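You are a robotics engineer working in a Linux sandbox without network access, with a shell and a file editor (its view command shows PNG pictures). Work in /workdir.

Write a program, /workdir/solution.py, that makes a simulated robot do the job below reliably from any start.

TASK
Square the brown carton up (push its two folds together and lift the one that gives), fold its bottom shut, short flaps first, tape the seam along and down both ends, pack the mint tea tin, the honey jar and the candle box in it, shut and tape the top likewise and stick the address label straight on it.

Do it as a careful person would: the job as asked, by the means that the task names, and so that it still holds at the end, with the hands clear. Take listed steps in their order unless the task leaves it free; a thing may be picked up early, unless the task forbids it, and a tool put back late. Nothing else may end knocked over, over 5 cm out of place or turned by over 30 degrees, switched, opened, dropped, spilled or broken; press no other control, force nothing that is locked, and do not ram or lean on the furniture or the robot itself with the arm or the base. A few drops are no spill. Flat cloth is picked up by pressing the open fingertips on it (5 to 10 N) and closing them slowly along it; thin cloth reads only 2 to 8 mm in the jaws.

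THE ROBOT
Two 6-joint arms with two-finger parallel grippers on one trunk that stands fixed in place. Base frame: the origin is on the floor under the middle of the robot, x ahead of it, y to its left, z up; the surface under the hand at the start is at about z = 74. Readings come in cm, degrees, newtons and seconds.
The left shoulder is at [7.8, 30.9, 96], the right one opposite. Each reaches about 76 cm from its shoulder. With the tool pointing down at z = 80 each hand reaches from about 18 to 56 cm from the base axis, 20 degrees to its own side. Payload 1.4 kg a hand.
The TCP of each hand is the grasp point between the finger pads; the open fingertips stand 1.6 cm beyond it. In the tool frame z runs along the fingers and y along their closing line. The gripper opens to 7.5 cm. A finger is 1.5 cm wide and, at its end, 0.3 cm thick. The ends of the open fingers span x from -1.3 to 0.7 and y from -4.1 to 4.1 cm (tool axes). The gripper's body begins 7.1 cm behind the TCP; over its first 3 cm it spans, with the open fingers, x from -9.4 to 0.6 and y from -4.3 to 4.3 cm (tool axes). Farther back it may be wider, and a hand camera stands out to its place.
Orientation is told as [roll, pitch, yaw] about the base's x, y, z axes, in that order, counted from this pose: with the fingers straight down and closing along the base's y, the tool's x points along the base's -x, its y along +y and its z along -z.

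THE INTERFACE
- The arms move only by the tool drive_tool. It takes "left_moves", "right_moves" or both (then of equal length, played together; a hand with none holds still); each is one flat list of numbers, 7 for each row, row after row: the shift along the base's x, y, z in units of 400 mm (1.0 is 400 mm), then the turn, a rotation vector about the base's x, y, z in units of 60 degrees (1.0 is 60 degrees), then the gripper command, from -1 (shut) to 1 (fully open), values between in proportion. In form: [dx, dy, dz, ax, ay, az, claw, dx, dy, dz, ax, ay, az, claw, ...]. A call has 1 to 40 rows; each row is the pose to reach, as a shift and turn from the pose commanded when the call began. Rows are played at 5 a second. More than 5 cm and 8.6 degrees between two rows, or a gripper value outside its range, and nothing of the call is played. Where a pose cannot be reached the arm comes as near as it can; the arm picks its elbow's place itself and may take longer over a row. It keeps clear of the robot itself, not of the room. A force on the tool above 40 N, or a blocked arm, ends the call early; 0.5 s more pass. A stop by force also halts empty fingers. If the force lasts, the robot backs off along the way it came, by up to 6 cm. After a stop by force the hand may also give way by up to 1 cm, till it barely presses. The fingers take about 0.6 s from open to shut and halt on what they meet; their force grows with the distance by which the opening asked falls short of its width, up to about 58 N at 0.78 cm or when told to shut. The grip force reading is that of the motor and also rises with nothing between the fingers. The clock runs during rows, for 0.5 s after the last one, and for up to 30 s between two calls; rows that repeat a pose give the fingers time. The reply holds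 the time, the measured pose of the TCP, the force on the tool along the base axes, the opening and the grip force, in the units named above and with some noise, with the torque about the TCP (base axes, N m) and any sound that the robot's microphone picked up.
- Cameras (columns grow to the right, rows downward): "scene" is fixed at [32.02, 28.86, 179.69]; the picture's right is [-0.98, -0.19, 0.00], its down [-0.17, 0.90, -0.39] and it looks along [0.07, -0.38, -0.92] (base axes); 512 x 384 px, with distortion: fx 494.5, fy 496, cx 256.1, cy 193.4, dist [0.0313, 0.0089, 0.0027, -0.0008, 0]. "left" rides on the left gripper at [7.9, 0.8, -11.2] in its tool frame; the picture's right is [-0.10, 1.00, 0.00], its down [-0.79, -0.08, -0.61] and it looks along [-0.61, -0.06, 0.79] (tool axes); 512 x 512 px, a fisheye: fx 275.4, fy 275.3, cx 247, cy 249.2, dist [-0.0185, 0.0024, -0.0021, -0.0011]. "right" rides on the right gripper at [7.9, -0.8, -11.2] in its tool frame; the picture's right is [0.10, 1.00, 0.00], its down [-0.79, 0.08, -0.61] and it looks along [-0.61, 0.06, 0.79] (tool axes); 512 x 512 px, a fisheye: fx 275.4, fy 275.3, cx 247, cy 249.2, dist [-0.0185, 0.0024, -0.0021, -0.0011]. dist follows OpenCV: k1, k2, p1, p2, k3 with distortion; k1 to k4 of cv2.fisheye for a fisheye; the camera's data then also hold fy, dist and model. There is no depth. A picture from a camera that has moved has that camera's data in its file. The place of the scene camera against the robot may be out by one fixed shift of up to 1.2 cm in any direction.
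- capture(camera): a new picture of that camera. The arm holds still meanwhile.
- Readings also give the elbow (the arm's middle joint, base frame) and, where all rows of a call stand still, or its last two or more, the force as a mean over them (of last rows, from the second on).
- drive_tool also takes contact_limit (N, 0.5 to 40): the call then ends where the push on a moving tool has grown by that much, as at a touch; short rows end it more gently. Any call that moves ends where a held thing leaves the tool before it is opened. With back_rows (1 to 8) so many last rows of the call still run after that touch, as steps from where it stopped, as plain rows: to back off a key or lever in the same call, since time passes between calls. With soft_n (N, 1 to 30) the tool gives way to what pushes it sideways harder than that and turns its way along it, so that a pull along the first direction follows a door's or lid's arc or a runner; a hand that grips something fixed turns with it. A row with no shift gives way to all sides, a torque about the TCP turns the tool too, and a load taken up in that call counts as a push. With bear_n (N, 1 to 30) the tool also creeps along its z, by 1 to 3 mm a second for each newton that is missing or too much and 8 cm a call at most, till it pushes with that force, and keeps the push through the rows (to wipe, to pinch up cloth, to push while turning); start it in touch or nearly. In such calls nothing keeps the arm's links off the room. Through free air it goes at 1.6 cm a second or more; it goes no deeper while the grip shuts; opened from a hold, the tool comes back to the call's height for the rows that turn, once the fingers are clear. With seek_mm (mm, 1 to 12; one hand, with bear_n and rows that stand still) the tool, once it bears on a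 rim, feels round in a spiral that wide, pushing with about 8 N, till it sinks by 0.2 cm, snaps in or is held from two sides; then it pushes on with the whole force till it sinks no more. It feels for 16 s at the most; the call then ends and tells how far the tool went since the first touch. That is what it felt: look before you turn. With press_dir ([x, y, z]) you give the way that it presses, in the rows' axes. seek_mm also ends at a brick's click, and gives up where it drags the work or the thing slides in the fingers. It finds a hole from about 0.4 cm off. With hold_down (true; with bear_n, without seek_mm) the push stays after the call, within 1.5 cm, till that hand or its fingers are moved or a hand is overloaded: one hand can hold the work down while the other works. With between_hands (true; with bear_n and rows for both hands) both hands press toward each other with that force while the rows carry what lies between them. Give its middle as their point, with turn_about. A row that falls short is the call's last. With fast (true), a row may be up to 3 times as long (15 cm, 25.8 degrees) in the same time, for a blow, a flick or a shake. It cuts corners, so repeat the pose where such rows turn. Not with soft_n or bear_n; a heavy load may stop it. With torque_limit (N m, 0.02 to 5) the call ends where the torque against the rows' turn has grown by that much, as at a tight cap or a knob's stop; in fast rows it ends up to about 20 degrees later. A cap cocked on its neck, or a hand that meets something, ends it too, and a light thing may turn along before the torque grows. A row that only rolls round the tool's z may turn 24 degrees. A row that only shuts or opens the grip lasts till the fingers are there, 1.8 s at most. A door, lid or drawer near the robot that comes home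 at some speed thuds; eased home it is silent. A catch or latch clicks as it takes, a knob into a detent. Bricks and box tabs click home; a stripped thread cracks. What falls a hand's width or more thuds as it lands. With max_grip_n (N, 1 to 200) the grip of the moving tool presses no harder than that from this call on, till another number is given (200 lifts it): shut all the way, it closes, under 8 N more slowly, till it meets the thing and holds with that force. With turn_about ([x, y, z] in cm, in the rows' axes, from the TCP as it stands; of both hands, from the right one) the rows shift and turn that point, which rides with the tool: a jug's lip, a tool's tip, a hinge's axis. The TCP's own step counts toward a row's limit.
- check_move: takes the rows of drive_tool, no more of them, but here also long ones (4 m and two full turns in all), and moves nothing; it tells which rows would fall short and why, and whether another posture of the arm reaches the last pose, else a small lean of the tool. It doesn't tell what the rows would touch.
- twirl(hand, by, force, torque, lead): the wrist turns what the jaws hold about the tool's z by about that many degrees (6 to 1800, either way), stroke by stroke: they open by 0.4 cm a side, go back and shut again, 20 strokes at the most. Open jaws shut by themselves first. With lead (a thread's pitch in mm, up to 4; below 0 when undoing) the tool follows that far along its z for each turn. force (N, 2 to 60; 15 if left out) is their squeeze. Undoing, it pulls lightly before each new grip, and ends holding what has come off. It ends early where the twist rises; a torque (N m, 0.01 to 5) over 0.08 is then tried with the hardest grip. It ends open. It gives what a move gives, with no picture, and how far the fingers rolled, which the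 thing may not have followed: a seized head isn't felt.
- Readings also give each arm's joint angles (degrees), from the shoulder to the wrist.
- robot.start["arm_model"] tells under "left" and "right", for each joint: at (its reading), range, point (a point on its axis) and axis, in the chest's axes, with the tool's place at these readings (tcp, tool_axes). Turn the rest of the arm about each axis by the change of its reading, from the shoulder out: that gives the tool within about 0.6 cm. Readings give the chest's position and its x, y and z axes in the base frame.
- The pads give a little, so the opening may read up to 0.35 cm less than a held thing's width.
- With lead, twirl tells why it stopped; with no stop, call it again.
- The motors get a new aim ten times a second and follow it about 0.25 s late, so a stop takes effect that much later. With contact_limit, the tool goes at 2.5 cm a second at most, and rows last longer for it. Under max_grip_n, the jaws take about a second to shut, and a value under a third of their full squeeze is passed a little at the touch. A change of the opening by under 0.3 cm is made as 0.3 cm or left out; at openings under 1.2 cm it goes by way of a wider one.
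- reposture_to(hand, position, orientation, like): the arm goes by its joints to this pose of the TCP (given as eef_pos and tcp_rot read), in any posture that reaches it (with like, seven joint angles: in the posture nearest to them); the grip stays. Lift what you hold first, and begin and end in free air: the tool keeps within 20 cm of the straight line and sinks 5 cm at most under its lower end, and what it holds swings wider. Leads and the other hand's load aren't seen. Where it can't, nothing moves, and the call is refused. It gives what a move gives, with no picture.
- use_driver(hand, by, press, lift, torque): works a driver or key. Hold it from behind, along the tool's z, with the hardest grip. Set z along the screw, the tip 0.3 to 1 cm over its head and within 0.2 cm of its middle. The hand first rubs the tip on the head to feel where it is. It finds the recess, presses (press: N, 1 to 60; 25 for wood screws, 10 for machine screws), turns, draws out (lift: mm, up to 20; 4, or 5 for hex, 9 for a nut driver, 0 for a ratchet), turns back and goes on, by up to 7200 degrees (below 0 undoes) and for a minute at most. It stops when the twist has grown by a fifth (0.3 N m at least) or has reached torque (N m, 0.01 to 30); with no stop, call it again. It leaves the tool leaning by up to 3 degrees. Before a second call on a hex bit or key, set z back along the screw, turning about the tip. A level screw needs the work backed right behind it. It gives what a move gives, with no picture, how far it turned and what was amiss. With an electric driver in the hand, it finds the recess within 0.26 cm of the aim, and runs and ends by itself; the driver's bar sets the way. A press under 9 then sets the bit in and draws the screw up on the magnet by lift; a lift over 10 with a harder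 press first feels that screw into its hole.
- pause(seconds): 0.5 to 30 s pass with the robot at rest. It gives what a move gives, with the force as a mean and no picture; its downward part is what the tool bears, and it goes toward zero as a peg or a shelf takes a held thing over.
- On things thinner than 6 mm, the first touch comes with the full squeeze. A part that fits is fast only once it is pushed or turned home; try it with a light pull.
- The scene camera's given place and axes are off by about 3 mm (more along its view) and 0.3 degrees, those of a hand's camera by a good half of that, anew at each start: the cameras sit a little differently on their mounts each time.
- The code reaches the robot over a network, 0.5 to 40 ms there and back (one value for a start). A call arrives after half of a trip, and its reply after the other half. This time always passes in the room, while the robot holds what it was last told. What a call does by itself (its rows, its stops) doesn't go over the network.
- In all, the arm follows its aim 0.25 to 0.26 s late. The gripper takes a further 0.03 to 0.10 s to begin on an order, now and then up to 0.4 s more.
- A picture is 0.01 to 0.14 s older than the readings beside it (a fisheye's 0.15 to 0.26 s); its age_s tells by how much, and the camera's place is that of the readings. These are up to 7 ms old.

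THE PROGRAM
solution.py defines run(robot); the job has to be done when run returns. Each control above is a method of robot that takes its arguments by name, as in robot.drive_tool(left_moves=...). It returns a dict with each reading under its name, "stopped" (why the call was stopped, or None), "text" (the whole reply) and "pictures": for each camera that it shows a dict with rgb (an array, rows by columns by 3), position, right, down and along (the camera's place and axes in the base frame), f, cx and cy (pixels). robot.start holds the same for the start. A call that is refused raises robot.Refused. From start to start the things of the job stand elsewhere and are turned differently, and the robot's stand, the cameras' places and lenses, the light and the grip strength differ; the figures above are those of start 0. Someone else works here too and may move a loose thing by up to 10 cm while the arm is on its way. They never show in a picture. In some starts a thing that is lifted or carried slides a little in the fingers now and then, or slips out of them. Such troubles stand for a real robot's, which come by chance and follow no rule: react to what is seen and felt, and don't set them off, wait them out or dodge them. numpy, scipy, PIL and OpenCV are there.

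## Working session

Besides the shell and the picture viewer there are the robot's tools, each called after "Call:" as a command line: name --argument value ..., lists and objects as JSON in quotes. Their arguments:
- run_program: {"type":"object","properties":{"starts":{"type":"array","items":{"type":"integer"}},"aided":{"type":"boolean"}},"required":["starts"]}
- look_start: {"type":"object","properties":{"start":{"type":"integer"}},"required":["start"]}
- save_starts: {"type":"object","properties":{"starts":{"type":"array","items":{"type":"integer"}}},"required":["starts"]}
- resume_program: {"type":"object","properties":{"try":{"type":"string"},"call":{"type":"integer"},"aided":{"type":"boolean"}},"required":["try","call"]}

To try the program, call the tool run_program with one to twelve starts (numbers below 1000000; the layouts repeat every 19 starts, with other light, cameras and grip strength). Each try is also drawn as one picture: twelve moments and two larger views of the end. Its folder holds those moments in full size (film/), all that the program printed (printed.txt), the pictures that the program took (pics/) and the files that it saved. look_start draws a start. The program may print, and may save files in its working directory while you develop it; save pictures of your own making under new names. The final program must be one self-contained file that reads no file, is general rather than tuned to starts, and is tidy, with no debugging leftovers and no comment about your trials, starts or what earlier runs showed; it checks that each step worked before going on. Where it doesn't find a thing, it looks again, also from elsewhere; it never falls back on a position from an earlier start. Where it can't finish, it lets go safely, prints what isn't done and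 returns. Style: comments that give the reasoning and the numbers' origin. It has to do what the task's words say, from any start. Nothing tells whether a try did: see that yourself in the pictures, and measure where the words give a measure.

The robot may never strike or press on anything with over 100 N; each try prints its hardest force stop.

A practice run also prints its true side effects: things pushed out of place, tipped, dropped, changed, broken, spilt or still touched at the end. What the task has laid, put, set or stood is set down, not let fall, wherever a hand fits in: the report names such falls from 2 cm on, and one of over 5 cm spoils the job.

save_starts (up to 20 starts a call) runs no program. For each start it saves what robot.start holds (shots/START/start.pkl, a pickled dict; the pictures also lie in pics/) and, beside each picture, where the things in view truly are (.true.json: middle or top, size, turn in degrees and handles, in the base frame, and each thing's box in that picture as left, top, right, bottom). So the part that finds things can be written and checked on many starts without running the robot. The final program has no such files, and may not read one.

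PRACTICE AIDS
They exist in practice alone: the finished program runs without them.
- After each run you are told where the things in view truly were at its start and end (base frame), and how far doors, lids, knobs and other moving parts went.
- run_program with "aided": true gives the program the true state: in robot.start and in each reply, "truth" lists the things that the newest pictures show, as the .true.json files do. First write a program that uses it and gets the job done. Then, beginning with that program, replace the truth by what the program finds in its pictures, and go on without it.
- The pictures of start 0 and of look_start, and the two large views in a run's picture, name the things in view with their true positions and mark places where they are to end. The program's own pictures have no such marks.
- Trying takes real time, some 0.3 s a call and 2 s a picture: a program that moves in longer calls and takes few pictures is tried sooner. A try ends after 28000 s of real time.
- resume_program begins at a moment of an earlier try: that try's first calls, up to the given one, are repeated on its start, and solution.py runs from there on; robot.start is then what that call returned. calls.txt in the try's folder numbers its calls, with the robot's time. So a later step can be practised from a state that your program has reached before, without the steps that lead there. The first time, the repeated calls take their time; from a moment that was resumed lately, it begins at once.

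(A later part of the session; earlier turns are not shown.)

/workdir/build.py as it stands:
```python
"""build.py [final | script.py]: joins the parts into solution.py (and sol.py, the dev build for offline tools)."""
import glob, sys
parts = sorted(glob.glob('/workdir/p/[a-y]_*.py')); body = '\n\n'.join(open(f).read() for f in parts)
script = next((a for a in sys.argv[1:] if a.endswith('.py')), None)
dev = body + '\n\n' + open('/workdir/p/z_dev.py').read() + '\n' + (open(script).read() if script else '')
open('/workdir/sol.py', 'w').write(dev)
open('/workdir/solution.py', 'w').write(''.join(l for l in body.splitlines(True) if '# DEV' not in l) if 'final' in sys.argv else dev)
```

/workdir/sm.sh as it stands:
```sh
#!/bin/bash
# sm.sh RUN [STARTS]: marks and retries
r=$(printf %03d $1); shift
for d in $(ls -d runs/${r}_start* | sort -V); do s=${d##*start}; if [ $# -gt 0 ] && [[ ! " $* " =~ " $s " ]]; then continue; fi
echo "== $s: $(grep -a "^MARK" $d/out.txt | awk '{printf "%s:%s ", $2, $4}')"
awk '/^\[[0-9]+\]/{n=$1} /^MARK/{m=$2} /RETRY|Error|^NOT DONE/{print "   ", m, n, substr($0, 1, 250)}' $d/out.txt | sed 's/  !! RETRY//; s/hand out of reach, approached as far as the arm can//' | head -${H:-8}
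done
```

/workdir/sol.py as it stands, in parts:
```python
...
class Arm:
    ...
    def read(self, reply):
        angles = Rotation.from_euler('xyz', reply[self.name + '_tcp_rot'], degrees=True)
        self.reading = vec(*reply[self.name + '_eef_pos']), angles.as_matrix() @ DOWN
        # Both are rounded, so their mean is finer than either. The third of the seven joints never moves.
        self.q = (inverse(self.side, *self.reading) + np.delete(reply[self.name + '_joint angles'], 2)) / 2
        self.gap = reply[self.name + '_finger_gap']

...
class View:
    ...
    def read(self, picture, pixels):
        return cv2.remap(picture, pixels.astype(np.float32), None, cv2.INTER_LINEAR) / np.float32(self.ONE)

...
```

```bash
cd /workdir; ./sm.sh 150; python3 - <<'EOF'
import glob,re
for d in sorted(glob.glob('runs/150_start*')):
    L=open(d+'/out.txt').read().splitlines(); print(d)
    for i,l in enumerate(L):
        if l.startswith('  FLAPS far') and L[i-1].startswith('  LOOK'):
            print(L[i-1]); print(l[:150])
            j=i+1
            while not L[j].startswith('  LOOK'): j+=1
            print('   ', L[i+1][:100]); print('   ', L[j])
EOF
```

```text
== 4017: survey:121 aside:151 open:202 square:284 bottom:508 tape:677 over:753 spread:859 tin:905 jar:941 candles:1014 top:1248 
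== 4019: survey:121 aside:157 open:206 square:284 bottom:510 tape:723 over:789 spread:893 tin:972 jar:1018 candles:1062 top:1290 
== 4026: survey:121 aside:157 open:206 square:284 bottom:506 tape:717 over:831 spread:999 tin:1043 jar:1081 candles:1123 top:1343 
== 4030: survey:121 aside:151 open:200 square:282 bottom:571 tape:740 over:812 spread:914 tin:960 jar:1006 candles:1050 top:1276 
    square [482]  the left hand is held up ['fold_bottom', 'fold_shut', 'push_flaps', 'follow']
runs/150_start4017
  LOOK carton 36.0 -22.6 -57.7 skew 87 moved 0.5 0.4 0.1 score 0.51 err -0.3 0.0 0.0 -0.7
  FLAPS far -20 (0.52) | true rb=98 lb=94 Bb=-17 th=87 29.6 -26.4 86.4 y-57 t90
      tips left cost 2 [[-0.21, -0.92, -0.34], [-0.1, -0.86, -0.5]]
      LOOK carton 36.4 -22.8 -57.8 skew 88 moved 0.4 -0.2 -0.1 score 0.45 err 0.1 -0.1 0.0 -0.8
  LOOK carton 37.5 -22.4 -59.8 skew 92 moved -0.2 0.1 -0.1 score 0.54 err -0.2 -0.0 0.0 0.2
  FLAPS far -33 (0.55) | true rb=94 Bt=90 lt=90 rt=94 ft=-31 th=88 44.2 -18.1 79.0 y-60 t90
      tips left cost 4 [[-0.1, -0.86, -0.5], [-0.05, -0.5, -0.87]]
      LOOK carton 37.8 -22.4 -60.0 skew 93 moved 0.3 -0.1 -0.1 score 0.49 err 0.1 -0.1 0.0 0.0
runs/150_start4019
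  LOOK carton 39.3 -20.1 -55.4 skew 88 moved 1.2 0.8 0.6 score 0.49 err -0.0 -0.1 0.0 -0.4
  FLAPS far -16 (0.43) | true fb=90 rb=96 lb=95 Bb=-15 ft=-4 Bt=2 th=88 32.9 -24.4 86.4 y-55 t90
      tips left cost 2 [[-0.21, -0.92, -0.34], [-0.21, -0.92, -0.34]]
      LOOK carton 39.2 -20.1 -54.1 skew 88 moved -0.1 0.0 1.3 score 0.41 err -0.1 -0.0 0.0 0.9
  LOOK carton 38.2 -21.5 -51.0 skew 91 moved 0.4 0.2 4.5 score 0.54 err -0.1 -0.1 0.0 1.0
  FLAPS far -30 (0.58) | true rb=93 Bt=90 lt=90 rt=98 ft=-31 th=88 44.2 -16.5 79.0 y-52 t90
      tips left cost 2 [[-0.1, -0.86, -0.5], [-0.05, -0.76, -0.64]]
      LOOK carton 38.3 -21.2 -51.5 skew 93 moved 0.1 0.3 -0.5 score 0.48 err 0.0 0.2 0.0 0.5
runs/150_start4026
  LOOK carton 41.4 -20.8 -54.1 skew 88 moved 1.4 0.4 1.3 score 0.51 err 0.0 0.1 0.0 -0.1
  FLAPS far -21 (0.61) | true rb=96 Bb=-18 ft=-3 Bt=2 th=89 35.3 -25.2 86.4 y-54 t90
      tips left cost 3 [[-0.1, -0.98, -0.17], [0.1, -0.86, -0.5]]
      LOOK carton 41.6 -21.2 -52.9 skew 88 moved 0.1 -0.5 1.3 score 0.40 err 0.3 -0.4 0.0 1.1
  LOOK carton 37.5 -12.6 -54.7 skew 92 moved -0.2 -0.0 0.0 score 0.58 err -0.2 -0.1 0.0 0.3
  FLAPS far -46 (0.48) | true rb=93 Bt=90 lt=92 rt=99 ft=-46 th=88 43.9 -7.8 79.0 y-55 t90
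      tips left cost 3 [[-0.1, -0.86, -0.5], [-0.05, -0.5, -0.87]]
      LOOK carton 37.8 -12.7 -55.7 skew 93 moved 0.3 -0.1 -1.0 score 0.41 err 0.2 -0.2 0.0 -0.7
runs/150_start4030
  LOOK carton 38.8 -20.4 -53.5 skew 88 moved 0.3 0.4 0.7 score 0.52 err 0.2 0.1 0.0 0.5
  FLAPS far -21 (0.55) | true rb=99 lb=93 Bb=-20 th=88 32.3 -24.7 86.4 y-54 t90
      tips left cost 3 [[-0.21, -0.92, -0.34], [-0.1, -0.86, -0.5]]
      LOOK carton 38.9 -20.6 -54.4 skew 88 moved 0.1 -0.1 -0.9 score 0.36 err 0.0 -0.0 0.0 -0.4
  LOOK carton 39.3 -20.3 -53.4 skew 86 moved 0.4 0.2 1.0 score 0.49 err 0.4 0.1 0.0 0.6
  FLAPS far 33 (0.64) | true rb=99 Bb=35 lb=93 ft=-2 Bt=3 th=88 32.7 -24.7 86.4 y-54 t90
      tips left cost 22 [[-0.3, -0.94, -0.17], [-0.1, -0.86, -0.5]]
      LOOK carton 39.2 -20.5 -54.2 skew 88 moved -0.1 -0.2 -0.8 score 0.46 err 0.3 0.0 0.0 -0.2
  LOOK carton 37.3 -12.3 -50.1 skew 92 moved 0.5 0.6 6.1 score 0.58 err -0.1 0.0 0.0 0.9
  FLAPS far -38 (0.49) | true rb=96 Bt=90 lt=90 rt=98 ft=-36 th=88 43.2 -7.1 79.0 y-51 t90
      tips left cost 2 [[-0.05, -0.76, -0.64], [-0.05, -0.5, -0.87]]
      LOOK carton 37.6 -12.2 -52.0 skew 92 moved 0.3 0.1 -1.9 score 0.49 err 0.3 0.1 0.0 -1.0
```

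```bash
cd /workdir && awk '/^\[(44[0-9]|4[5-9][0-9])\]/{p=1} /^\[490\]/{exit} p' runs/150_start4030/out.txt | cut -c1-230 | head -50; grep -n "def follow" -A48 p/b_robot.py
```

```text
[440] l 40.2 -6.9 103.7 e -0.1 -0.1 -0.3 F -7 3 -3 | rb=99 lb=93 Bb=-20 th=88 32.3 -24.7 86.4 y-54 t90
[442] l 48.0 -9.6 96.9 e -0.1 -0.1 -0.5 F -9 2 -2 | rb=99 Bb=-20 lb=93 th=88 32.3 -24.7 86.4 y-54 t90
[444] l 48.0 -9.6 96.9 e -0.1 -0.1 -0.4 F -1 -0 -1 | rb=99 Bb=-20 lb=93 th=88 32.3 -24.7 86.4 y-54 t90
[446] l 48.0 -9.6 96.9 e -0.0 -0.0 -0.4 F -7 1 -2 | rb=99 Bb=-20 lb=93 th=88 32.3 -24.7 86.4 y-54 t90
[448] l 48.0 -9.6 96.9 e 0.0 -0.0 -0.3 F -3 0 -1 | rb=99 Bb=-20 lb=93 th=88 32.3 -24.7 86.4 y-54 t90
[450] l 47.5 -11.9 96.1 e 0.1 0.1 -0.1 F 4 -0 2 | r 38.2 -23.4 91.7 e -0.1 -0.1 -0.5 F -1 1 11 | Bb=-20 rb=99 lb=93 th=88 32.3 -24.7 86.4 y-54 t90
[452] l 46.9 -12.3 96.4 e 0.2 0.2 1.1 F 10 -2 2 | r 38.2 -23.4 91.7 e -0.1 -0.1 -0.5 F -2 -0 11 | Bb=-20 rb=99 lb=93 th=88 32.3 -24.7 86.4 y-54 t90
[454] l 46.3 -12.8 96.5 e 0.2 -0.0 0.3 F 9 -2 1 | r 38.2 -23.4 91.7 e -0.1 -0.1 -0.5 F -2 -0 11 | Bb=-20 rb=99 lb=93 th=88 32.3 -24.7 86.4 y-54 t90
[456] l 45.8 -13.2 96.7 e 0.0 0.1 -0.5 F 9 -4 0 | r 38.2 -23.4 91.7 e -0.1 0.0 -0.5 F -3 -0 10 | Bb=-20 rb=99 lb=93 th=88 32.3 -24.7 86.4 y-54 t90
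[458] l 45.2 -13.6 96.9 e 0.2 0.2 -0.4 F 11 -3 -0 | r 38.2 -23.4 91.7 e -0.1 0.0 -0.4 F -2 -2 12 | Bb=-15 rb=99 lb=93 th=88 32.3 -24.7 86.4 y-54 t90
[460] l 44.7 -14.0 97.0 e 0.2 0.2 -0.4 F 11 -2 0 | r 38.2 -23.4 91.7 e -0.1 0.0 -0.4 F -4 -1 12 | Bb=-8 rb=99 lb=93 th=88 32.3 -24.7 86.4 y-54 t90
[462] l 44.1 -14.4 97.1 e -0.5 -0.2 0.2 F 6 0 -1 | r 38.2 -23.4 91.7 e -0.1 0.0 -0.4 F -6 -1 11 | Bb=5 rb=99 lb=93 th=88 32.3 -24.7 86.4 y-54 t90
[464] l 43.6 -14.8 97.1 e -0.5 -0.3 0.3 F 10 -3 -0 | r 38.2 -23.4 91.7 e -0.1 -0.1 -0.4 F -4 -1 13 | Bb=11 rb=99 lb=93 th=88 32.3 -24.7 86.4 y-54 t90
[466] l 43.0 -15.2 97.0 e -0.3 -0.1 0.3 F 10 -2 1 | r 38.2 -23.4 91.7 e -0.1 0.1 -0.4 F -4 -2 12 | Bb=15 rb=99 lb=93 th=88 32.3 -24.7 86.4 y-54 t90
[468] l 42.5 -15.6 96.8 e -0.1 0.1 0.1 F 10 -2 3 | r 38.2 -23.4 91.7 e -0.1 0.1 -0.4 F -5 -2 12 | Bb=20 rb=99 lb=93 th=88 32.4 -24.7 86.4 y-54 t90
[470] l 42.0 -16.0 96.6 e 0.4 0.1 -0.1 F 11 -1 4 | r 38.2 -23.4 91.7 e -0.1 0.1 -0.4 F -5 -3 12 | Bb=23 rb=99 lb=93 th=88 32.4 -24.7 86.4 y-54 t90
[472] l 41.5 -16.4 96.3 e 0.7 0.3 0.1 F 10 0 3 | r 38.2 -23.4 91.7 e -0.1 0.1 -0.4 F -6 -1 13 | Bb=26 rb=99 lb=93 th=88 32.4 -24.7 86.4 y-54 t90
[474] l 41.0 -16.7 95.9 e 0.7 0.4 0.3 F 10 -1 4 | r 38.2 -23.4 91.7 e -0.1 0.0 -0.4 F -4 -3 12 | Bb=33 rb=99 lb=93 th=88 32.4 -24.7 86.4 y-54 t90
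[476] l 40.6 -17.0 95.4 e 0.5 0.3 0.1 F 10 1 5 | r 38.2 -23.4 91.7 e -0.0 -0.1 -0.4 F -5 -2 12 | Bb=44 rb=99 lb=93 th=88 32.3 -24.7 86.4 y-54 t90
[478] l 40.2 -17.3 94.9 e 0.5 0.3 0.2 F 9 1 5 | r 38.2 -23.4 91.7 e -0.1 -0.1 -0.4 F -4 -1 12 | Bb=51 rb=99 lb=93 th=88 32.3 -24.7 86.4 y-54 t90
[480] l 39.9 -17.5 94.3 e 0.6 0.3 0.5 F 7 2 6 | r 38.2 -23.4 91.7 e -0.1 -0.0 -0.4 F -6 -1 13 | Bb=55 rb=99 lb=93 th=88 32.3 -24.7 86.4 y-54 t90
[482] l 39.6 -17.7 93.7 e -2.5 -1.7 0.4 F 0 0 6 | r 38.2 -23.4 91.7 e -0.1 -0.1 -0.4 F -3 0 11 | Bb=70 lb=93 rb=99 th=88 32.3 -24.7 86.4 y-54 t90
  !! RETRY the left hand is held up ['fold_bottom', 'fold_shut', 'push_flaps', 'follow']
An attempt to bottom failed: the left hand is held up.
[484] l 35.4 -17.2 96.9 e -0.2 -0.1 -0.0 F 6 -4 0 | lb=93 rb=99 Bb=35 Bt=2 th=88 32.4 -24.7 86.4 y-54 t90
[486] r 36.8 -24.4 94.9 e 0.3 -0.0 -0.0 F -1 1 -2 | fb=53 lb=93 Bb=35 rb=99 th=88 32.5 -24.7 86.4 y-54 t90
[488] l 33.9 -15.7 100.4 e -0.1 0.0 0.0 F 4 -4 -0 | fb=53 rb=99 lb=93 Bb=35 Bt=2 th=88 32.5 -24.7 86.4 y-54 t90
197:    def follow(self, paths, step=1.0, hold=0, steer=(), **options):
198-        """Takes each arm in {arm: [(position, rotation[, force]), ...]} through its poses, in straight lines.
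199-
200-        Arms in steer make up for their lag every third row, and so overcome a resistance that isn't known.
201-        """
202-        rows, last = {arm: [] for arm in paths}, {arm: arm.goal for arm in paths}
203-        for poses in zip(*paths.values()):
204-            count = max(steps_between(last[arm], pose, step, min(3 * step + 1.5, 7)) for arm, pose in zip(paths, poses))
205-            for arm, pose in zip(paths, poses):
206-                for p, R in between(last[arm], pose, count):
207-                    q, margin = arm.solve(p, R)
208-                    if margin < -1:
209-                        raise Trouble(f'the {arm.name} arm cannot reach {p.round()}')
210-                    rows[arm].append((q, pose[2] if len(pose) > 2 else NO_FORCE))
211-                last[arm] = pose
212-        rows = {arm: own + own[-1:] * hold for arm, own in rows.items()}
213-        total = len(next(iter(rows.values())))
214-        chunk = 3 if steer else total
215-        for i in range(0, total, chunk):
216-            self.play_easing({arm: own[i:i + chunk] for arm, own in rows.items()}, 2 * (chunk < 9), **options)
217-            for arm in steer:
218-                if norm(arm.lag) > 3:
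219-                    raise Trouble(f'the {arm.name} hand is held up')
220-                arm.trim = np.clip(arm.trim + 0.8 * (arm.aim - arm.q), -TRIM_LIMIT, TRIM_LIMIT)
221-
222-    def move(self, arm, *poses, **options):
223-        self.follow({arm: poses}, **options)
224-
225-    def shift(self, arm, by, **options):
226-        p, R = arm.goal
227-        self.move(arm, (p + by, R), **options)
228-
229-    def settle(self, arm):
230-        """Works off the few millimetres by which an arm comes to rest beside its aim."""
231-        for _ in range(3):
232-            if norm(arm.lag) < 0.15:
233-                break
234-            arm.trim = np.clip(arm.trim + 0.8 * (arm.aim - arm.q), -TRIM_LIMIT, TRIM_LIMIT)
235-            self.move(arm, arm.goal, hold=1)
236-
237-    def jaws(self, arm, gap, **options):
238-        arm.grip = float(np.clip(gap, 0, 7.5))
239-        self.move(arm, arm.goal, hold=6 if gap == 0 else 3, **options)
240-
241-
242-# ---------------------------------------------------------------- cameras
243-
244-# What the shut gripper covers of its own camera's picture, and the fisheye's image circle.
245-GRIPPER_OUTLINE = np.array([(245, 200), (272, 243), (316, 298), (330, 335), (388, 338), (388, 422), (338, 457), (338, 512),
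```

```bash
cd /workdir && python3 build.py final && python3 lint.py && cp solution.py final_151.py && cp -r p p_bak_151 && diff final_149.py solution.py; grep -c "DEV\|Dev\." solution.py
```

```text
unused globals []
2896 lines 145108 bytes; >120: 133 >140: 0 >150: 0 139
[(2856, "print(f'An attempt to find all things failed: {trouble}.')"), (2873, "print(f'An attempt to {name} failed: {trouble}.')"), (2884, "print(f'Nothing is done: {trouble}.')"), (2892, 'print(f\'Not done: {", ".join(list(steps)[number:])}. Reason:')]
2158c2158
<     arms = bench.rig.arms if names == SHORT else bench.rig.arms[::-1]
---
>     arms, before = bench.rig.arms if names == SHORT else bench.rig.arms[::-1], bench.carton
2160c2160,2161
<         if done(vec(*[getattr(bench.carton, name) for name in names])).all():
---
>         carton = bench.carton
>         if done(vec(*[getattr(carton, name) for name in names])).all():
2161a2163,2164
>         if norm(carton.at() - before.at()) > 6 or abs(carton.yaw - before.yaw) > 25:
>             raise Trouble('the carton has been shoved from its place')
2198c2201
<     first, second = jobs = [(bench.right, ('near', 89, offset)), (bench.left, ('far', 89, offset - 4))]
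---
>     first, second = jobs = {bench.right: ('near', 89, offset), bench.left: ('far', 89, offset - 4)}
2207,2208c2210,2211
<     back = push_flaps(bench, dict([first]), holding)
<     rig.move(first[0], (*first[0].goal, -HOLD * Z))
---
>     back = push_flaps(bench, {first: jobs[first]}, holding)
>     rig.move(first, (*first.goal, -HOLD * Z))
2211c2214,2216
<     back.update(push_flaps(bench, dict([second]), HOLD))
---
>     # That push turns the carton a little, and the hand that held it may have bent the other flap outward.
>     inspect(bench, jobs[second][:1], second)
>     back.update(push_flaps(bench, {second: jobs[second]}, HOLD))
0
```

Call:
run_program --starts '[4034,4036,4037,4038,4039,4040,4041,4042,4043]'

```text
start 4034: the program ran to its end; ended at 1606 s after 1574 calls; force stops 0; side effects: none; picture: runs/151_start4034/film.png
truly, at the start (base frame, cm): brown carton middle [49.6, -23.2, 74.2], turned -91.0 degrees; mint tea tin middle [35.4, 23.8, 78.0], turned -97.0 degrees; brown carton inside top [45.4, -23.2, 81.8], turned -91.0 degrees; honey jar middle [34.5, 16.4, 77.8], turned -97.0 degrees; candle box middle [33.5, 9.1, 77.1], turned -7.0 degrees; address label middle [48.7, 3.5, 81.5], turned -83.0 degrees; brown carton left bottom flap middle [41.4, -19.6, 74.8], turned to 0.0 degrees (shut 90.0, open 0.0); brown carton front bottom flap middle [40.9, -23.1, 74.2], turned to 0.0 degrees (shut 90.0, open 0.0); brown carton left wall middle [49.6, -19.7, 74.8], turned to 2.0 degrees (shut 90.0, open 0.0); brown carton back bottom flap middle [40.7, -38.1, 75.1], turned to 0.0 degrees (shut 90.0, open 0.0); brown carton back wall middle [49.3, -38.2, 75.1], turned to 178.0 degrees (shut 90.0, open 0.0);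 brown carton left top flap middle [57.9, -19.9, 74.8], turned to 0.0 degrees (shut 90.0, open 0.0); brown carton front top flap middle [58.2, -23.4, 74.2], turned to 0.0 degrees (shut 90.0, open 0.0); brown carton back top flap middle [57.9, -38.4, 75.1], turned to 0.0 degrees (shut 90.0, open 0.0); label feeder middle [51.3, 3.8, 77.7], turned -83.0 degrees; gift tray middle [34.5, 16.4, 74.7], turned -97.0 degrees
truly, at the end (base frame, cm): brown carton middle [44.2, -14.7, 79.0], turned -56.0 degrees; address label middle [35.4, -20.5, 84.0], turned -146.0 degrees; brown carton back top flap middle [35.0, -21.7, 83.8], turned to 90.2 degrees (shut 90.0, open 0.0); brown carton right top flap middle [42.0, -25.5, 82.9], turned to 97.2 degrees (shut 90.0, open 0.0); brown carton back wall middle [31.8, -23.8, 79.0], turned to 92.5 degrees (shut 90.0, open 0.0); brown carton right wall middle [44.2, -28.6, 79.0], turned to 87.5 degrees (shut 90.0, open 0.0); brown carton front top flap middle [41.0, -16.9, 83.8], turned to 90.2 degrees (shut 90.0, open 0.0); red tape gun middle [43.6, -62.8, 76.9], turned 5.0 degrees; brown carton left top flap middle [34.0, -13.1, 83.4], turned to 89.9 degrees (shut 90.0, open 0.0); gift tray middle [34.5, 16.4, 74.7], turned -97.0 degrees; brown carton left wall middle [31.7, -10.0, 79.0], turned to 87.5 degrees (shut 90.0, open 0.0)
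truly, parts that move: brown carton left bottom flap turns from 90 (shut) to 0 (open) degrees: 0 at the start, -0.2 to 155.7 on the way, 89.7 at the end; brown carton front bottom flap turns from 90 (shut) to 0 (open) degrees: 0 at the start, -56.4 to 90.4 on the way, 90 at the end; brown carton left wall turns from 90 (shut) to 0 (open) degrees: 2 at the start, 2 to 135 on the way, 87.5 at the end; brown carton back bottom flap turns from 90 (shut) to 0 (open) degrees: 0 at the start, -49.1 to 90.5 on the way, 90 at the end; brown carton back wall turns from 90 (shut) to 0 (open) degrees: 178 at the start, 45 to 178 on the way, 92.5 at the end; brown carton left top flap turns from 90 (shut) to 0 (open) degrees: 0 at the start, -58.5 to 103.4 on the way, 89.9 at the end; brown carton front top flap turns from 90 (shut) to 0 (open) degrees: 0 at the start, -53.1 to 90.3 on the way, 90.2 at the end; brown carton back top flap turns from 90 (shut) to 0 (open) degrees: 0 at the start, -72.7 to 90.5 on the way, 90.2 at the end
An attempt to open the carton failed: the carton does not open.

start 4036: the program ran to its end; ended at 1614 s after 1595 calls; force stops 0; side effects: none; picture: runs/151_start4036/film.png
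truly, at the start (base frame, cm): mint tea tin middle [26.8, 19.5, 78.0], turned -85.0 degrees; brown carton inside top [30.8, -17.6, 81.8], turned -119.0 degrees; honey jar middle [27.4, 12.1, 77.8], turned -85.0 degrees; candle box middle [28.1, 4.8, 77.1], turned 5.0 degrees; address label middle [43.6, 6.5, 81.5], turned -94.0 degrees; brown carton left wall middle [36.2, -16.6, 74.8], turned to 2.0 degrees (shut 90.0, open 0.0); brown carton back wall middle [27.1, -32.8, 75.1], turned to 178.0 degrees (shut 90.0, open 0.0); gift tray middle [27.4, 12.1, 74.7], turned -85.0 degrees; brown carton front bottom flap middle [26.9, -15.5, 74.2], turned to 0.0 degrees (shut 90.0, open 0.0); brown carton left bottom flap middle [29.0, -12.6, 74.8], turned to 0.0 degrees (shut 90.0, open 0.0); brown carton front top flap middle [42.0, -23.9, 74.2], turned to 0.0 degrees (shut 90.0, open 0.0); brown carton left top flap middle [43.4, -20.7, 74.8], turned to 0.0 degrees (shut 90.0, open 0.0); brown carton back bottom flap middle [19.6, -28.5, 75.1], turned to 0.0 degrees (shut 90.0, open 0.0); brown carton back top flap middle [34.6, -37.0, 75.1], turned to 0.0 degrees (shut 90.0, open 0.0); label feeder middle [46.2, 6.4, 77.7], turned -94.0 degrees; red tape gun middle [31.8, -55.0, 76.9], turned 7.0 degrees
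truly, at the end (base frame, cm): brown carton middle [44.4, -15.5, 79.0], turned -57.0 degrees; address label middle [35.7, -21.0, 84.0], turned -147.0 degrees; red tape gun middle [32.0, -55.1, 76.9], turned 7.0 degrees; brown carton back top flap middle [35.1, -22.3, 83.8], turned to 90.2 degrees (shut 90.0, open 0.0); brown carton right top flap middle [42.1, -26.2, 82.9], turned to 97.1 degrees (shut 90.0, open 0.0); brown carton back wall middle [31.9, -24.4, 79.0], turned to 92.4 degrees (shut 90.0, open 0.0); brown carton right wall middle [44.3, -29.3, 79.0], turned to 87.6 degrees (shut 90.0, open 0.0); brown carton front top flap middle [41.2, -17.6, 83.8], turned to 89.8 degrees (shut 90.0, open 0.0); brown carton left top flap middle [34.2, -13.7, 83.4], turned to 89.9 degrees (shut 90.0, open 0.0); brown carton back bottom flap middle [35.1, -22.3, 74.2], turned to 90.0 degrees (shut 90.0, open 0.0); brown carton left wall middle [31.9, -10.6, 79.0], turned to 87.6 degrees (shut 90.0, open 0.0)
truly, parts that move: brown carton left wall turns from 90 (shut) to 0 (open) degrees: 2 at the start, 2 to 135 on the way, 87.6 at the end; brown carton back wall turns from 90 (shut) to 0 (open) degrees: 178 at the start, 45 to 178 on the way, 92.4 at the end; brown carton front bottom flap turns from 90 (shut) to 0 (open) degrees: 0 at the start, -50.5 to 90.7 on the way, 90 at the end; brown carton left bottom flap turns from 90 (shut) to 0 (open) degrees: 0 at the start, 0 to 155.1 on the way, 89.7 at the end; brown carton front top flap turns from 90 (shut) to 0 (open) degrees: 0 at the start, -61 to 90.3 on the way, 89.8 at the end; brown carton left top flap turns from 90 (shut) to 0 (open) degrees: 0 at the start, -61.3 to 103.9 on the way, 89.9 at the end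; brown carton back bottom flap turns from 90 (shut) to 0 (open) degrees: 0 at the start, -55.9 to 90.3 on the way, 90 at the end; brown carton back top flap turns from 90 (shut) to 0 (open) degrees: 0 at the start, -66.1 to 90.5 on the way, 90.2 at the end

start 4037: the program ran to its end; ended at 1865 s after 1852 calls; force stops 0; side effects: none; picture: runs/151_start4037/film.png
truly, at the start (base frame, cm): brown carton middle [34.6, -24.7, 74.2], turned -117.0 degrees; mint tea tin middle [27.6, 5.9, 78.0], turned 96.0 degrees; brown carton inside top [30.9, -22.8, 81.8], turned -117.0 degrees; honey jar middle [26.8, 13.2, 77.8], turned 96.0 degrees; candle box middle [26.0, 20.6, 77.1], turned -174.0 degrees; address label middle [44.8, 10.1, 81.5], turned -92.0 degrees; brown carton left wall middle [36.2, -21.6, 74.8], turned to 2.0 degrees (shut 90.0, open 0.0); brown carton left bottom flap middle [28.9, -17.8, 74.8], turned to 0.0 degrees (shut 90.0, open 0.0); brown carton front bottom flap middle [26.9, -20.7, 74.2], turned to 0.0 degrees (shut 90.0, open 0.0); gift tray middle [26.8, 13.2, 74.7], turned 96.0 degrees; brown carton left top flap middle [43.5, -25.3, 74.8], turned to 0.0 degrees (shut 90.0, open 0.0); brown carton front top flap middle [42.3, -28.6, 74.2], turned to 0.0 degrees (shut 90.0, open 0.0); brown carton back wall middle [27.8, -38.0, 75.1], turned to 178.0 degrees (shut 90.0, open 0.0); brown carton back bottom flap middle [20.1, -34.1, 75.1], turned to 0.0 degrees (shut 90.0, open 0.0); label feeder middle [47.4, 10.0, 77.7], turned -92.0 degrees; brown carton back top flap middle [35.4, -42.0, 75.1], turned to 0.0 degrees (shut 90.0, open 0.0)
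truly, at the end (base frame, cm): brown carton middle [43.5, -19.6, 79.0], turned -61.0 degrees; address label middle [34.2, -23.3, 84.2], turned -152.0 degrees; brown carton back top flap middle [33.4, -25.2, 83.8], turned to 90.1 degrees (shut 90.0, open 0.0); brown carton right top flap middle [40.3, -29.8, 82.8], turned to 98.6 degrees (shut 90.0, open 0.0); brown carton back wall middle [30.0, -27.1, 79.0], turned to 90.0 degrees (shut 90.0, open 0.0); brown carton right wall middle [42.1, -33.1, 79.0], turned to 90.0 degrees (shut 90.0, open 0.0); brown carton front top flap middle [40.1, -21.5, 83.9], turned to 89.2 degrees (shut 90.0, open 0.0); brown carton left top flap middle [33.2, -16.9, 83.4], turned to 89.8 degrees (shut 90.0, open 0.0); red tape gun middle [34.2, -64.9, 76.9], turned 0.0 degrees; brown carton left wall middle [31.3, -13.6, 79.0], turned to 90.0 degrees (shut 90.0, open 0.0); gift tray middle [25.3, 15.1, 74.7], turned 98.0 degrees
truly, parts that move: brown carton left wall turns from 90 (shut) to 0 (open) degrees: 2 at the start, 2 to 135 on the way, 90 at the end; brown carton left bottom flap turns from 90 (shut) to 0 (open) degrees: 0 at the start, -3 to 159.9 on the way, 89.7 at the end; brown carton front bottom flap turns from 90 (shut) to 0 (open) degrees: 0 at the start, -55.2 to 90.5 on the way, 90 at the end; brown carton left top flap turns from 90 (shut) to 0 (open) degrees: 0 at the start, -63.2 to 106.7 on the way, 89.8 at the end; brown carton front top flap turns from 90 (shut) to 0 (open) degrees: 0 at the start, -49.8 to 89.2 on the way, 89.2 at the end; brown carton back wall turns from 90 (shut) to 0 (open) degrees: 178 at the start, 45 to 178 on the way, 90 at the end; brown carton back bottom flap turns from 90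 (shut) to 0 (open) degrees: 0 at the start, -49.7 to 90.4 on the way, 90 at the end; brown carton back top flap turns from 90 (shut) to 0 (open) degrees: 0 at the start, -40.8 to 90.9 on the way, 90.1 at the end
An attempt to spread its top flaps failed: the right hand is held up.
An attempt to fold the top failed: the left hand is held up.

start 4038: the program ran to its end; ended at 1593 s after 1590 calls; force stops 0; side effects: none; picture: runs/151_start4038/film.png
truly, at the start (base frame, cm): brown carton middle [44.2, -20.5, 74.2], turned -89.0 degrees; mint tea tin middle [30.5, 5.9, 78.0], turned 1.0 degrees; brown carton inside top [40.0, -20.6, 81.8], turned -89.0 degrees; honey jar middle [37.9, 6.1, 77.8], turned 1.0 degrees; candle box middle [45.3, 6.2, 77.1], turned 91.0 degrees; address label middle [55.4, 10.3, 81.5], turned -78.0 degrees; brown carton front bottom flap middle [35.6, -20.7, 74.2], turned to 0.0 degrees (shut 90.0, open 0.0); brown carton left bottom flap middle [35.9, -17.2, 74.8], turned to 0.0 degrees (shut 90.0, open 0.0); brown carton back bottom flap middle [35.9, -35.7, 75.1], turned to 0.0 degrees (shut 90.0, open 0.0); brown carton left wall middle [44.1, -17.0, 74.8], turned to 2.0 degrees (shut 90.0, open 0.0); brown carton back wall middle [44.6, -35.5, 75.1], turned to 178.0 degrees (shut 90.0, open 0.0); brown carton left top flap middle [52.4, -16.8, 74.8], turned to 0.0 degrees (shut 90.0, open 0.0); brown carton front top flap middle [52.8, -20.3, 74.2], turned to 0.0 degrees (shut 90.0, open 0.0); brown carton back top flap middle [53.2, -35.3, 75.1], turned to 0.0 degrees (shut 90.0, open 0.0); gift tray middle [37.9, 6.1, 74.7], turned 1.0 degrees; red tape gun middle [43.2, -54.5, 76.9], turned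 18.0 degrees
truly, at the end (base frame, cm): brown carton middle [45.0, -14.8, 79.0], turned -55.0 degrees; address label middle [36.5, -20.5, 84.0], turned -146.0 degrees; brown carton back top flap middle [35.7, -21.6, 83.8], turned to 90.2 degrees (shut 90.0, open 0.0); brown carton right top flap middle [42.9, -25.4, 82.9], turned to 98.5 degrees (shut 90.0, open 0.0); brown carton back wall middle [32.5, -23.7, 79.0], turned to 91.1 degrees (shut 90.0, open 0.0); red tape gun middle [43.9, -54.9, 76.9], turned 19.0 degrees; brown carton right wall middle [45.1, -28.5, 79.0], turned to 88.9 degrees (shut 90.0, open 0.0); brown carton front top flap middle [41.9, -17.0, 83.8], turned to 89.8 degrees (shut 90.0, open 0.0); brown carton left top flap middle [34.6, -13.2, 83.4], turned to 89.9 degrees (shut 90.0, open 0.0); brown carton left wall middle [32.4, -10.1, 79.0], turned to 88.9 degrees (shut 90.0, open 0.0)
truly, parts that move: brown carton front bottom flap turns from 90 (shut) to 0 (open) degrees: 0 at the start, -55.3 to 90.6 on the way, 90 at the end; brown carton left bottom flap turns from 90 (shut) to 0 (open) degrees: 0 at the start, 0 to 156.9 on the way, 89.7 at the end; brown carton back bottom flap turns from 90 (shut) to 0 (open) degrees: 0 at the start, -50 to 90.6 on the way, 90 at the end; brown carton left wall turns from 90 (shut) to 0 (open) degrees: 2 at the start, 2 to 135 on the way, 88.9 at the end; brown carton back wall turns from 90 (shut) to 0 (open) degrees: 178 at the start, 45 to 178 on the way, 91.1 at the end; brown carton left top flap turns from 90 (shut) to 0 (open) degrees: 0 at the start, -59 to 106.7 on the way, 89.9 at the end; brown carton front top flap turns from 90 (shut) to 0 (open) degrees: 0 at the start, -66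 to 90.3 on the way, 89.8 at the end; brown carton back top flap turns from 90 (shut) to 0 (open) degrees: 0 at the start, -61 to 90.7 on the way, 90.2 at the end

start 4039: the program ran to its end; ended at 1520 s after 1527 calls; force stops 0; side effects: none; picture: runs/151_start4039/film.png
truly, at the start (base frame, cm): brown carton middle [33.3, -10.8, 74.2], turned -102.0 degrees; mint tea tin middle [26.4, 31.3, 78.0], turned -98.0 degrees; brown carton inside top [29.2, -9.9, 81.8], turned -102.0 degrees; honey jar middle [25.4, 24.0, 77.8], turned -98.0 degrees; candle box middle [24.5, 16.7, 77.1], turned -8.0 degrees; address label middle [41.7, 19.3, 81.5], turned -65.0 degrees; brown carton left wall middle [34.1, -7.4, 74.8], turned to 2.0 degrees (shut 90.0, open 0.0); label feeder middle [44.1, 20.4, 77.7], turned -65.0 degrees; brown carton left bottom flap middle [26.0, -5.7, 74.8], turned to 0.0 degrees (shut 90.0, open 0.0); gift tray middle [25.4, 24.0, 74.7], turned -98.0 degrees; brown carton front bottom flap middle [24.9, -9.0, 74.2], turned to 0.0 degrees (shut 90.0, open 0.0); brown carton left top flap middle [42.1, -9.1, 74.8], turned to 0.0 degrees (shut 90.0, open 0.0); brown carton front top flap middle [41.8, -12.6, 74.2], turned to 0.0 degrees (shut 90.0, open 0.0); brown carton back wall middle [30.2, -25.5, 75.1], turned to 178.0 degrees (shut 90.0, open 0.0); brown carton back bottom flap middle [21.8, -23.7, 75.1], turned to 0.0 degrees (shut 90.0, open 0.0); brown carton back top flap middle [38.7, -27.3, 75.1], turned to 0.0 degrees (shut 90.0, open 0.0)
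truly, at the end (base frame, cm): brown carton middle [45.2, -14.7, 79.0], turned -58.0 degrees; address label middle [36.7, -20.0, 84.2], turned -147.0 degrees; red tape gun middle [35.2, -48.2, 76.9], turned 17.0 degrees; brown carton back top flap middle [35.8, -21.4, 83.8], turned to 90.1 degrees (shut 90.0, open 0.0); brown carton right top flap middle [42.7, -25.4, 82.9], turned to 97.7 degrees (shut 90.0, open 0.0); brown carton back wall middle [32.5, -23.4, 79.0], turned to 92.5 degrees (shut 90.0, open 0.0); brown carton right wall middle [44.8, -28.5, 79.0], turned to 87.5 degrees (shut 90.0, open 0.0); gift tray middle [25.4, 24.0, 74.7], turned -98.0 degrees; brown carton front top flap middle [42.0, -16.7, 83.9], turned to 88.6 degrees (shut 90.0, open 0.0); brown carton left top flap middle [35.1, -12.7, 83.4], turned to 89.8 degrees (shut 90.0, open 0.0); brown carton back bottom flap middle [35.8, -21.4, 74.2], turned to 90.0 degrees (shut 90.0, open 0.0); label feeder middle [44.1, 20.4, 77.7], turned -65.0 degrees; brown carton left wall middle [32.9, -9.6, 79.0], turned to 87.5 degrees (shut 90.0, open 0.0); yellow t-shirt middle [51.7, -68.6, 76.3], its own corners (two of the hem, then the upper outer ends) [[53.7, -77.5, 74.2], [59.6, -70.5, 75.5], [60.5, -63.1, 75.1], [41.6, -72.1, 74.1]], the middle of its top edge [55.0, -57.9, 75.4], 24% lying open
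truly, parts that move: brown carton left wall turns from 90 (shut) to 0 (open) degrees: 2 at the start, 2 to 135 on the way, 87.5 at the end; brown carton left bottom flap turns from 90 (shut) to 0 (open) degrees: 0 at the start, -9 to 159.3 on the way, 89.7 at the end; brown carton front bottom flap turns from 90 (shut) to 0 (open) degrees: 0 at the start, -49.1 to 90.5 on the way, 90 at the end; brown carton left top flap turns from 90 (shut) to 0 (open) degrees: 0 at the start, -58.5 to 104 on the way, 89.8 at the end; brown carton front top flap turns from 90 (shut) to 0 (open) degrees: 0 at the start, -58 to 88.6 on the way, 88.6 at the end; brown carton back wall turns from 90 (shut) to 0 (open) degrees: 178 at the start, 45 to 178 on the way, 92.5 at the end; brown carton back bottom flap turns from 90 (shut) to 0 (open) degrees: 0 at the start, -57.3 to 90.5 on the way, 90 at the end; brown carton back top flap turns from 90 (shut) to 0 (open) degrees: 0 at the start, -63.8 to 90.5 on the way, 90.1 at the end

start 4040: the program ran to its end; ended at 1625 s after 1622 calls; force stops 0; side effects: none; picture: runs/151_start4040/film.png
truly, at the start (base frame, cm): brown carton middle [35.8, -4.8, 74.2], turned -92.0 degrees; mint tea tin middle [32.3, 28.3, 78.0], turned -75.0 degrees; brown carton inside top [31.6, -4.6, 81.8], turned -92.0 degrees; honey jar middle [34.3, 21.2, 77.8], turned -75.0 degrees; candle box middle [36.2, 14.1, 77.1], turned 15.0 degrees; address label middle [49.5, 25.7, 81.5], turned -84.0 degrees; brown carton left bottom flap middle [27.7, -1.0, 74.8], turned to 0.0 degrees (shut 90.0, open 0.0); gift tray middle [34.3, 21.2, 74.7], turned -75.0 degrees; brown carton front bottom flap middle [27.1, -4.4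, 74.2], turned to 0.0 degrees (shut 90.0, open 0.0); brown carton left wall middle [35.9, -1.3, 74.8], turned to 2.0 degrees (shut 90.0, open 0.0); brown carton back bottom flap middle [26.6, -19.4, 75.1], turned to 0.0 degrees (shut 90.0, open 0.0); label feeder middle [52.1, 26.0, 77.7], turned -84.0 degrees; brown carton left top flap middle [44.1, -1.6, 74.8], turned to 0.0 degrees (shut 90.0, open 0.0); brown carton back wall middle [35.2, -19.8, 75.1], turned to 178.0 degrees (shut 90.0, open 0.0); brown carton front top flap middle [44.4, -5.1, 74.2], turned to 0.0 degrees (shut 90.0, open 0.0); brown carton back top flap middle [43.8, -20.1, 75.1], turned to 0.0 degrees (shut 90.0, open 0.0)
truly, at the end (base frame, cm): brown carton middle [44.9, -14.5, 79.0], turned -57.0 degrees; address label middle [36.5, -19.6, 84.0], turned -146.0 degrees; red tape gun middle [38.0, -43.2, 76.9], turned 24.0 degrees; brown carton back top flap middle [35.6, -21.3, 83.8], turned to 90.2 degrees (shut 90.0, open 0.0); brown carton right top flap middle [42.6, -25.2, 83.0], turned to 96.9 degrees (shut 90.0, open 0.0); brown carton back wall middle [32.4, -23.4, 79.0], turned to 92.5 degrees (shut 90.0, open 0.0); brown carton right wall middle [44.8, -28.3, 79.0], turned to 87.5 degrees (shut 90.0, open 0.0); brown carton front top flap middle [41.7, -16.6, 83.8], turned to 89.9 degrees (shut 90.0, open 0.0); brown carton left top flap middle [34.7, -12.7, 83.4], turned to 89.9 degrees (shut 90.0, open 0.0); gift tray middle [34.3, 21.2, 74.7], turned -75.0 degrees; label feeder middle [52.1, 26.0, 77.7], turned -84.0 degrees; brown carton left wall middle [32.5, -9.6, 79.0], turned to 87.5 degrees (shut 90.0, open 0.0)
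truly, parts that move: brown carton left bottom flap turns from 90 (shut) to 0 (open) degrees: 0 at the start, 0 to 154.9 on the way, 89.7 at the end; brown carton front bottom flap turns from 90 (shut) to 0 (open) degrees: 0 at the start, -50.6 to 90.4 on the way, 90 at the end; brown carton left wall turns from 90 (shut) to 0 (open) degrees: 2 at the start, 2 to 135 on the way, 87.5 at the end; brown carton back bottom flap turns from 90 (shut) to 0 (open) degrees: 0 at the start, -56.8 to 90.5 on the way, 90 at the end; brown carton left top flap turns from 90 (shut) to 0 (open) degrees: 0 at the start, -56.1 to 104.6 on the way, 89.9 at the end; brown carton back wall turns from 90 (shut) to 0 (open) degrees: 178 at the start, 45 to 178 on the way, 92.5 at the end; brown carton front top flap turns from 90 (shut) to 0 (open) degrees: 0 at the start, -54.9 to 89.9 on the way, 89.9 at the end; brown carton back top flap turns from 90 (shut) to 0 (open) degrees: 0 at the start, -56.6 to 90.5 on the way, 90.2 at the end

start 4041: the program ran to its end; ended at 1640 s after 1641 calls; force stops 0; side effects: none; picture: runs/151_start4041/film.png
truly, at the start (base frame, cm): brown carton middle [39.9, -14.6, 74.2], turned -107.0 degrees; mint tea tin middle [30.8, 22.9, 78.0], turned -64.0 degrees; brown carton inside top [35.9, -13.3, 81.8], turned -107.0 degrees; honey jar middle [34.1, 16.3, 77.8], turned -64.0 degrees; candle box middle [37.3, 9.6, 77.1], turned 26.0 degrees; address label middle [50.8, 13.4, 81.5], turned -85.0 degrees; brown carton left bottom flap middle [33.1, -8.8, 74.8], turned to 0.0 degrees (shut 90.0, open 0.0); brown carton front bottom flap middle [31.7, -12.0, 74.2], turned to 0.0 degrees (shut 90.0, open 0.0);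 gift tray middle [34.1, 16.3, 74.7], turned -64.0 degrees; brown carton left wall middle [41.0, -11.2, 74.8], turned to 2.0 degrees (shut 90.0, open 0.0); brown carton back bottom flap middle [27.2, -26.3, 75.1], turned to 0.0 degrees (shut 90.0, open 0.0); brown carton back wall middle [35.4, -28.9, 75.1], turned to 178.0 degrees (shut 90.0, open 0.0); brown carton left top flap middle [48.9, -13.7, 74.8], turned to 0.0 degrees (shut 90.0, open 0.0); brown carton front top flap middle [48.2, -17.2, 74.2], turned to 0.0 degrees (shut 90.0, open 0.0); label feeder middle [53.4, 13.6, 77.7], turned -85.0 degrees; brown carton back top flap middle [43.7, -31.5, 75.1], turned to 0.0 degrees (shut 90.0, open 0.0)
truly, at the end (base frame, cm): brown carton middle [45.0, -15.0, 79.0], turned -57.0 degrees; address label middle [36.7, -20.3, 84.2], turned -146.0 degrees; brown carton back top flap middle [35.7, -21.8, 83.8], turned to 90.1 degrees (shut 90.0, open 0.0); brown carton right top flap middle [42.7, -25.7, 82.9], turned to 97.5 degrees (shut 90.0, open 0.0); brown carton back wall middle [32.5, -23.9, 79.0], turned to 92.4 degrees (shut 90.0, open 0.0); red tape gun middle [38.6, -58.1, 76.9], turned -18.0 degrees; brown carton right wall middle [44.9, -28.8, 79.0], turned to 87.6 degrees (shut 90.0, open 0.0); brown carton front top flap middle [41.8, -17.1, 83.9], turned to 88.9 degrees (shut 90.0, open 0.0); brown carton left top flap middle [34.8, -13.2, 83.4], turned to 89.8 degrees (shut 90.0, open 0.0); gift tray middle [34.1, 16.3, 74.7], turned -64.0 degrees; brown carton left wall middle [32.6, -10.1, 79.0], turned to 87.6 degrees (shut 90.0, open 0.0)
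truly, parts that move: brown carton left bottom flap turns from 90 (shut) to 0 (open) degrees: 0 at the start, 0 to 152.6 on the way, 89.7 at the end; brown carton front bottom flap turns from 90 (shut) to 0 (open) degrees: 0 at the start, -56 to 90.4 on the way, 90 at the end; brown carton left wall turns from 90 (shut) to 0 (open) degrees: 2 at the start, 2 to 135 on the way, 87.6 at the end; brown carton back bottom flap turns from 90 (shut) to 0 (open) degrees: 0 at the start, -50.2 to 90.5 on the way, 90 at the end; brown carton back wall turns from 90 (shut) to 0 (open) degrees: 178 at the start, 45 to 178 on the way, 92.4 at the end; brown carton left top flap turns from 90 (shut) to 0 (open) degrees: 0 at the start, -63.8 to 105.3 on the way, 89.8 at the end; brown carton front top flap turns from 90 (shut) to 0 (open) degrees: 0 at the start, -45.1 to 90.3 on the way, 88.9 at the end; brown carton back top flap turns from 90 (shut) to 0 (open) degrees: 0 at the start, -43.9 to 90.5 on the way, 90.1 at the end
An attempt to spread its top flaps failed: the left hand is held up.

start 4042: the program ran to its end; ended at 1530 s after 1568 calls; force stops 0; side effects: none; picture: runs/151_start4042/film.png
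truly, at the start (base frame, cm): brown carton middle [27.3, -21.2, 74.2], turned -84.0 degrees; mint tea tin middle [27.8, 3.5, 78.0], turned 82.0 degrees; brown carton inside top [23.1, -21.7, 81.8], turned -84.0 degrees; honey jar middle [28.8, 10.8, 77.8], turned 82.0 degrees; candle box middle [29.9, 18.2, 77.1], turned 172.0 degrees; address label middle [44.9, 10.5, 81.5], turned -87.0 degrees; brown carton left top flap middle [35.1, -16.9, 74.8], turned to 0.0 degrees (shut 90.0, open 0.0); brown carton left wall middle [26.9, -17.7, 74.8], turned to 2.0 degrees (shut 90.0, open 0.0); brown carton front top flap middle [35.9, -20.3, 74.2], turned to 0.0 degrees (shut 90.0, open 0.0); gift tray middle [28.8, 10.8, 74.7], turned 82.0 degrees; brown carton back top flap middle [37.4, -35.2, 75.1], turned to 0.0 degrees (shut 90.0, open 0.0); brown carton back wall middle [28.9, -36.1, 75.1], turned to 178.0 degrees (shut 90.0, open 0.0); brown carton left bottom flap middle [18.7, -18.6, 74.8], turned to 0.0 degrees (shut 90.0, open 0.0); brown carton front bottom flap middle [18.7, -22.2, 74.2], turned to 0.0 degrees (shut 90.0, open 0.0); brown carton back bottom flap middle [20.3, -37.1, 75.1], turned to 0.0 degrees (shut 90.0, open 0.0); label feeder middle [47.5, 10.7, 77.7], turned -87.0 degrees
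truly, at the end (base frame, cm): brown carton middle [43.4, -17.1, 79.0], turned -57.0 degrees; address label middle [35.1, -22.4, 84.0], turned -146.0 degrees; brown carton back top flap middle [34.0, -23.9, 83.8], turned to 90.2 degrees (shut 90.0, open 0.0); brown carton right top flap middle [41.0, -27.9, 82.9], turned to 98.3 degrees (shut 90.0, open 0.0); brown carton back wall middle [30.8, -26.0, 79.0], turned to 92.5 degrees (shut 90.0, open 0.0); brown carton right wall middle [43.2, -31.0, 79.0], turned to 87.5 degrees (shut 90.0, open 0.0); red tape gun middle [32.7, -61.1, 76.9], turned -20.0 degrees; brown carton front top flap middle [40.2, -19.2, 83.8], turned to 90.1 degrees (shut 90.0, open 0.0); brown carton left top flap middle [33.3, -15.3, 83.4], turned to 89.9 degrees (shut 90.0, open 0.0); brown carton left wall middle [31.0, -12.2, 79.0], turned to 87.5 degrees (shut 90.0, open 0.0)
truly, parts that move: brown carton left top flap turns from 90 (shut) to 0 (open) degrees: 0 at the start, -60.9 to 106.5 on the way, 89.9 at the end; brown carton left wall turns from 90 (shut) to 0 (open) degrees: 2 at the start, 2 to 135 on the way, 87.5 at the end; brown carton front top flap turns from 90 (shut) to 0 (open) degrees: 0 at the start, -55.6 to 90.3 on the way, 90.1 at the end; brown carton back top flap turns from 90 (shut) to 0 (open) degrees: 0 at the start, -57.4 to 90.5 on the way, 90.2 at the end; brown carton back wall turns from 90 (shut) to 0 (open) degrees: 178 at the start, 45 to 178 on the way, 92.5 at the end; brown carton left bottom flap turns from 90 (shut) to 0 (open) degrees: 0 at the start, 0 to 162.8 on the way, 89.7 at the end; brown carton front bottom flap turns from 90 (shut) to 0 (open) degrees: 0 at the start, -51.2 to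 90.5 on the way, 90 at the end; brown carton back bottom flap turns from 90 (shut) to 0 (open) degrees: 0 at the start, -54.1 to 90.4 on the way, 90 at the end

start 4043: the program ran to its end; ended at 1523 s after 1543 calls; force stops 0; side effects: none; picture: runs/151_start4043/film.png
truly, at the start (base frame, cm): brown carton middle [41.7, -20.1, 74.2], turned -90.0 degrees; mint tea tin middle [37.3, 1.5, 78.0], turned 86.0 degrees; brown carton inside top [37.5, -20.1, 81.8], turned -90.0 degrees; honey jar middle [37.8, 8.8, 77.8], turned 86.0 degrees; candle box middle [38.2, 16.2, 77.1], turned 176.0 degrees; address label middle [55.2, 7.8, 81.5], turned -115.0 degrees; brown carton left bottom flap middle [33.4, -16.7, 74.8], turned to 0.0 degrees (shut 90.0, open 0.0); brown carton front bottom flap middle [33.1, -20.2, 74.2], turned to 0.0 degrees (shut 90.0, open 0.0); brown carton left wall middle [41.7, -16.6, 74.8], turned to 2.0 degrees (shut 90.0, open 0.0); brown carton back bottom flap middle [33.1, -35.2, 75.1], turned to 0.0 degrees (shut 90.0, open 0.0); brown carton left top flap middle [49.9, -16.6, 74.8], turned to 0.0 degrees (shut 90.0, open 0.0); brown carton front top flap middle [50.3, -20.1, 74.2], turned to 0.0 degrees (shut 90.0, open 0.0); brown carton back wall middle [41.8, -35.1, 75.1], turned to 178.0 degrees (shut 90.0, open 0.0); gift tray middle [37.8, 8.8, 74.7], turned 86.0 degrees; brown carton back top flap middle [50.4, -35.1, 75.1], turned to 0.0 degrees (shut 90.0, open 0.0); label feeder middle [57.5, 6.7, 77.7], turned -115.0 degrees
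truly, at the end (base frame, cm): brown carton middle [44.7, -14.9, 79.0], turned -56.0 degrees; address label middle [35.9, -20.5, 84.1], turned -146.0 degrees; brown carton back top flap middle [35.5, -21.9, 83.8], turned to 90.2 degrees (shut 90.0, open 0.0); brown carton right top flap middle [42.6, -25.7, 82.9], turned to 98.0 degrees (shut 90.0, open 0.0); brown carton back wall middle [32.4, -24.1, 79.0], turned to 92.4 degrees (shut 90.0, open 0.0); brown carton right wall middle [44.8, -28.7, 79.0], turned to 87.6 degrees (shut 90.0, open 0.0); red tape gun middle [44.5, -56.6, 76.9], turned -6.0 degrees; brown carton front top flap middle [41.5, -17.0, 83.9], turned to 89.1 degrees (shut 90.0, open 0.0); brown carton left top flap middle [34.5, -13.3, 83.4], turned to 89.8 degrees (shut 90.0, open 0.0); brown carton left wall middle [32.2, -10.3, 79.0], turned to 87.6 degrees (shut 90.0, open 0.0)
truly, parts that move: brown carton left bottom flap turns from 90 (shut) to 0 (open) degrees: 0 at the start, 0 to 153.5 on the way, 89.7 at the end; brown carton front bottom flap turns from 90 (shut) to 0 (open) degrees: 0 at the start, -56.1 to 90.4 on the way, 90 at the end; brown carton left wall turns from 90 (shut) to 0 (open) degrees: 2 at the start, 2 to 135 on the way, 87.6 at the end; brown carton back bottom flap turns from 90 (shut) to 0 (open) degrees: 0 at the start, -50.6 to 90.5 on the way, 90 at the end; brown carton left top flap turns from 90 (shut) to 0 (open) degrees: 0 at the start, -65 to 106.6 on the way, 89.8 at the end; brown carton front top flap turns from 90 (shut) to 0 (open) degrees: 0 at the start, -73.4 to 90.3 on the way, 89.1 at the end; brown carton back wall turns from 90 (shut) to 0 (open) degrees: 178 at the start, 45 to 178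 on the way, 92.4 at the end; brown carton back top flap turns from 90 (shut) to 0 (open) degrees: 0 at the start, -69.4 to 90.5 on the way, 90.2 at the end
```

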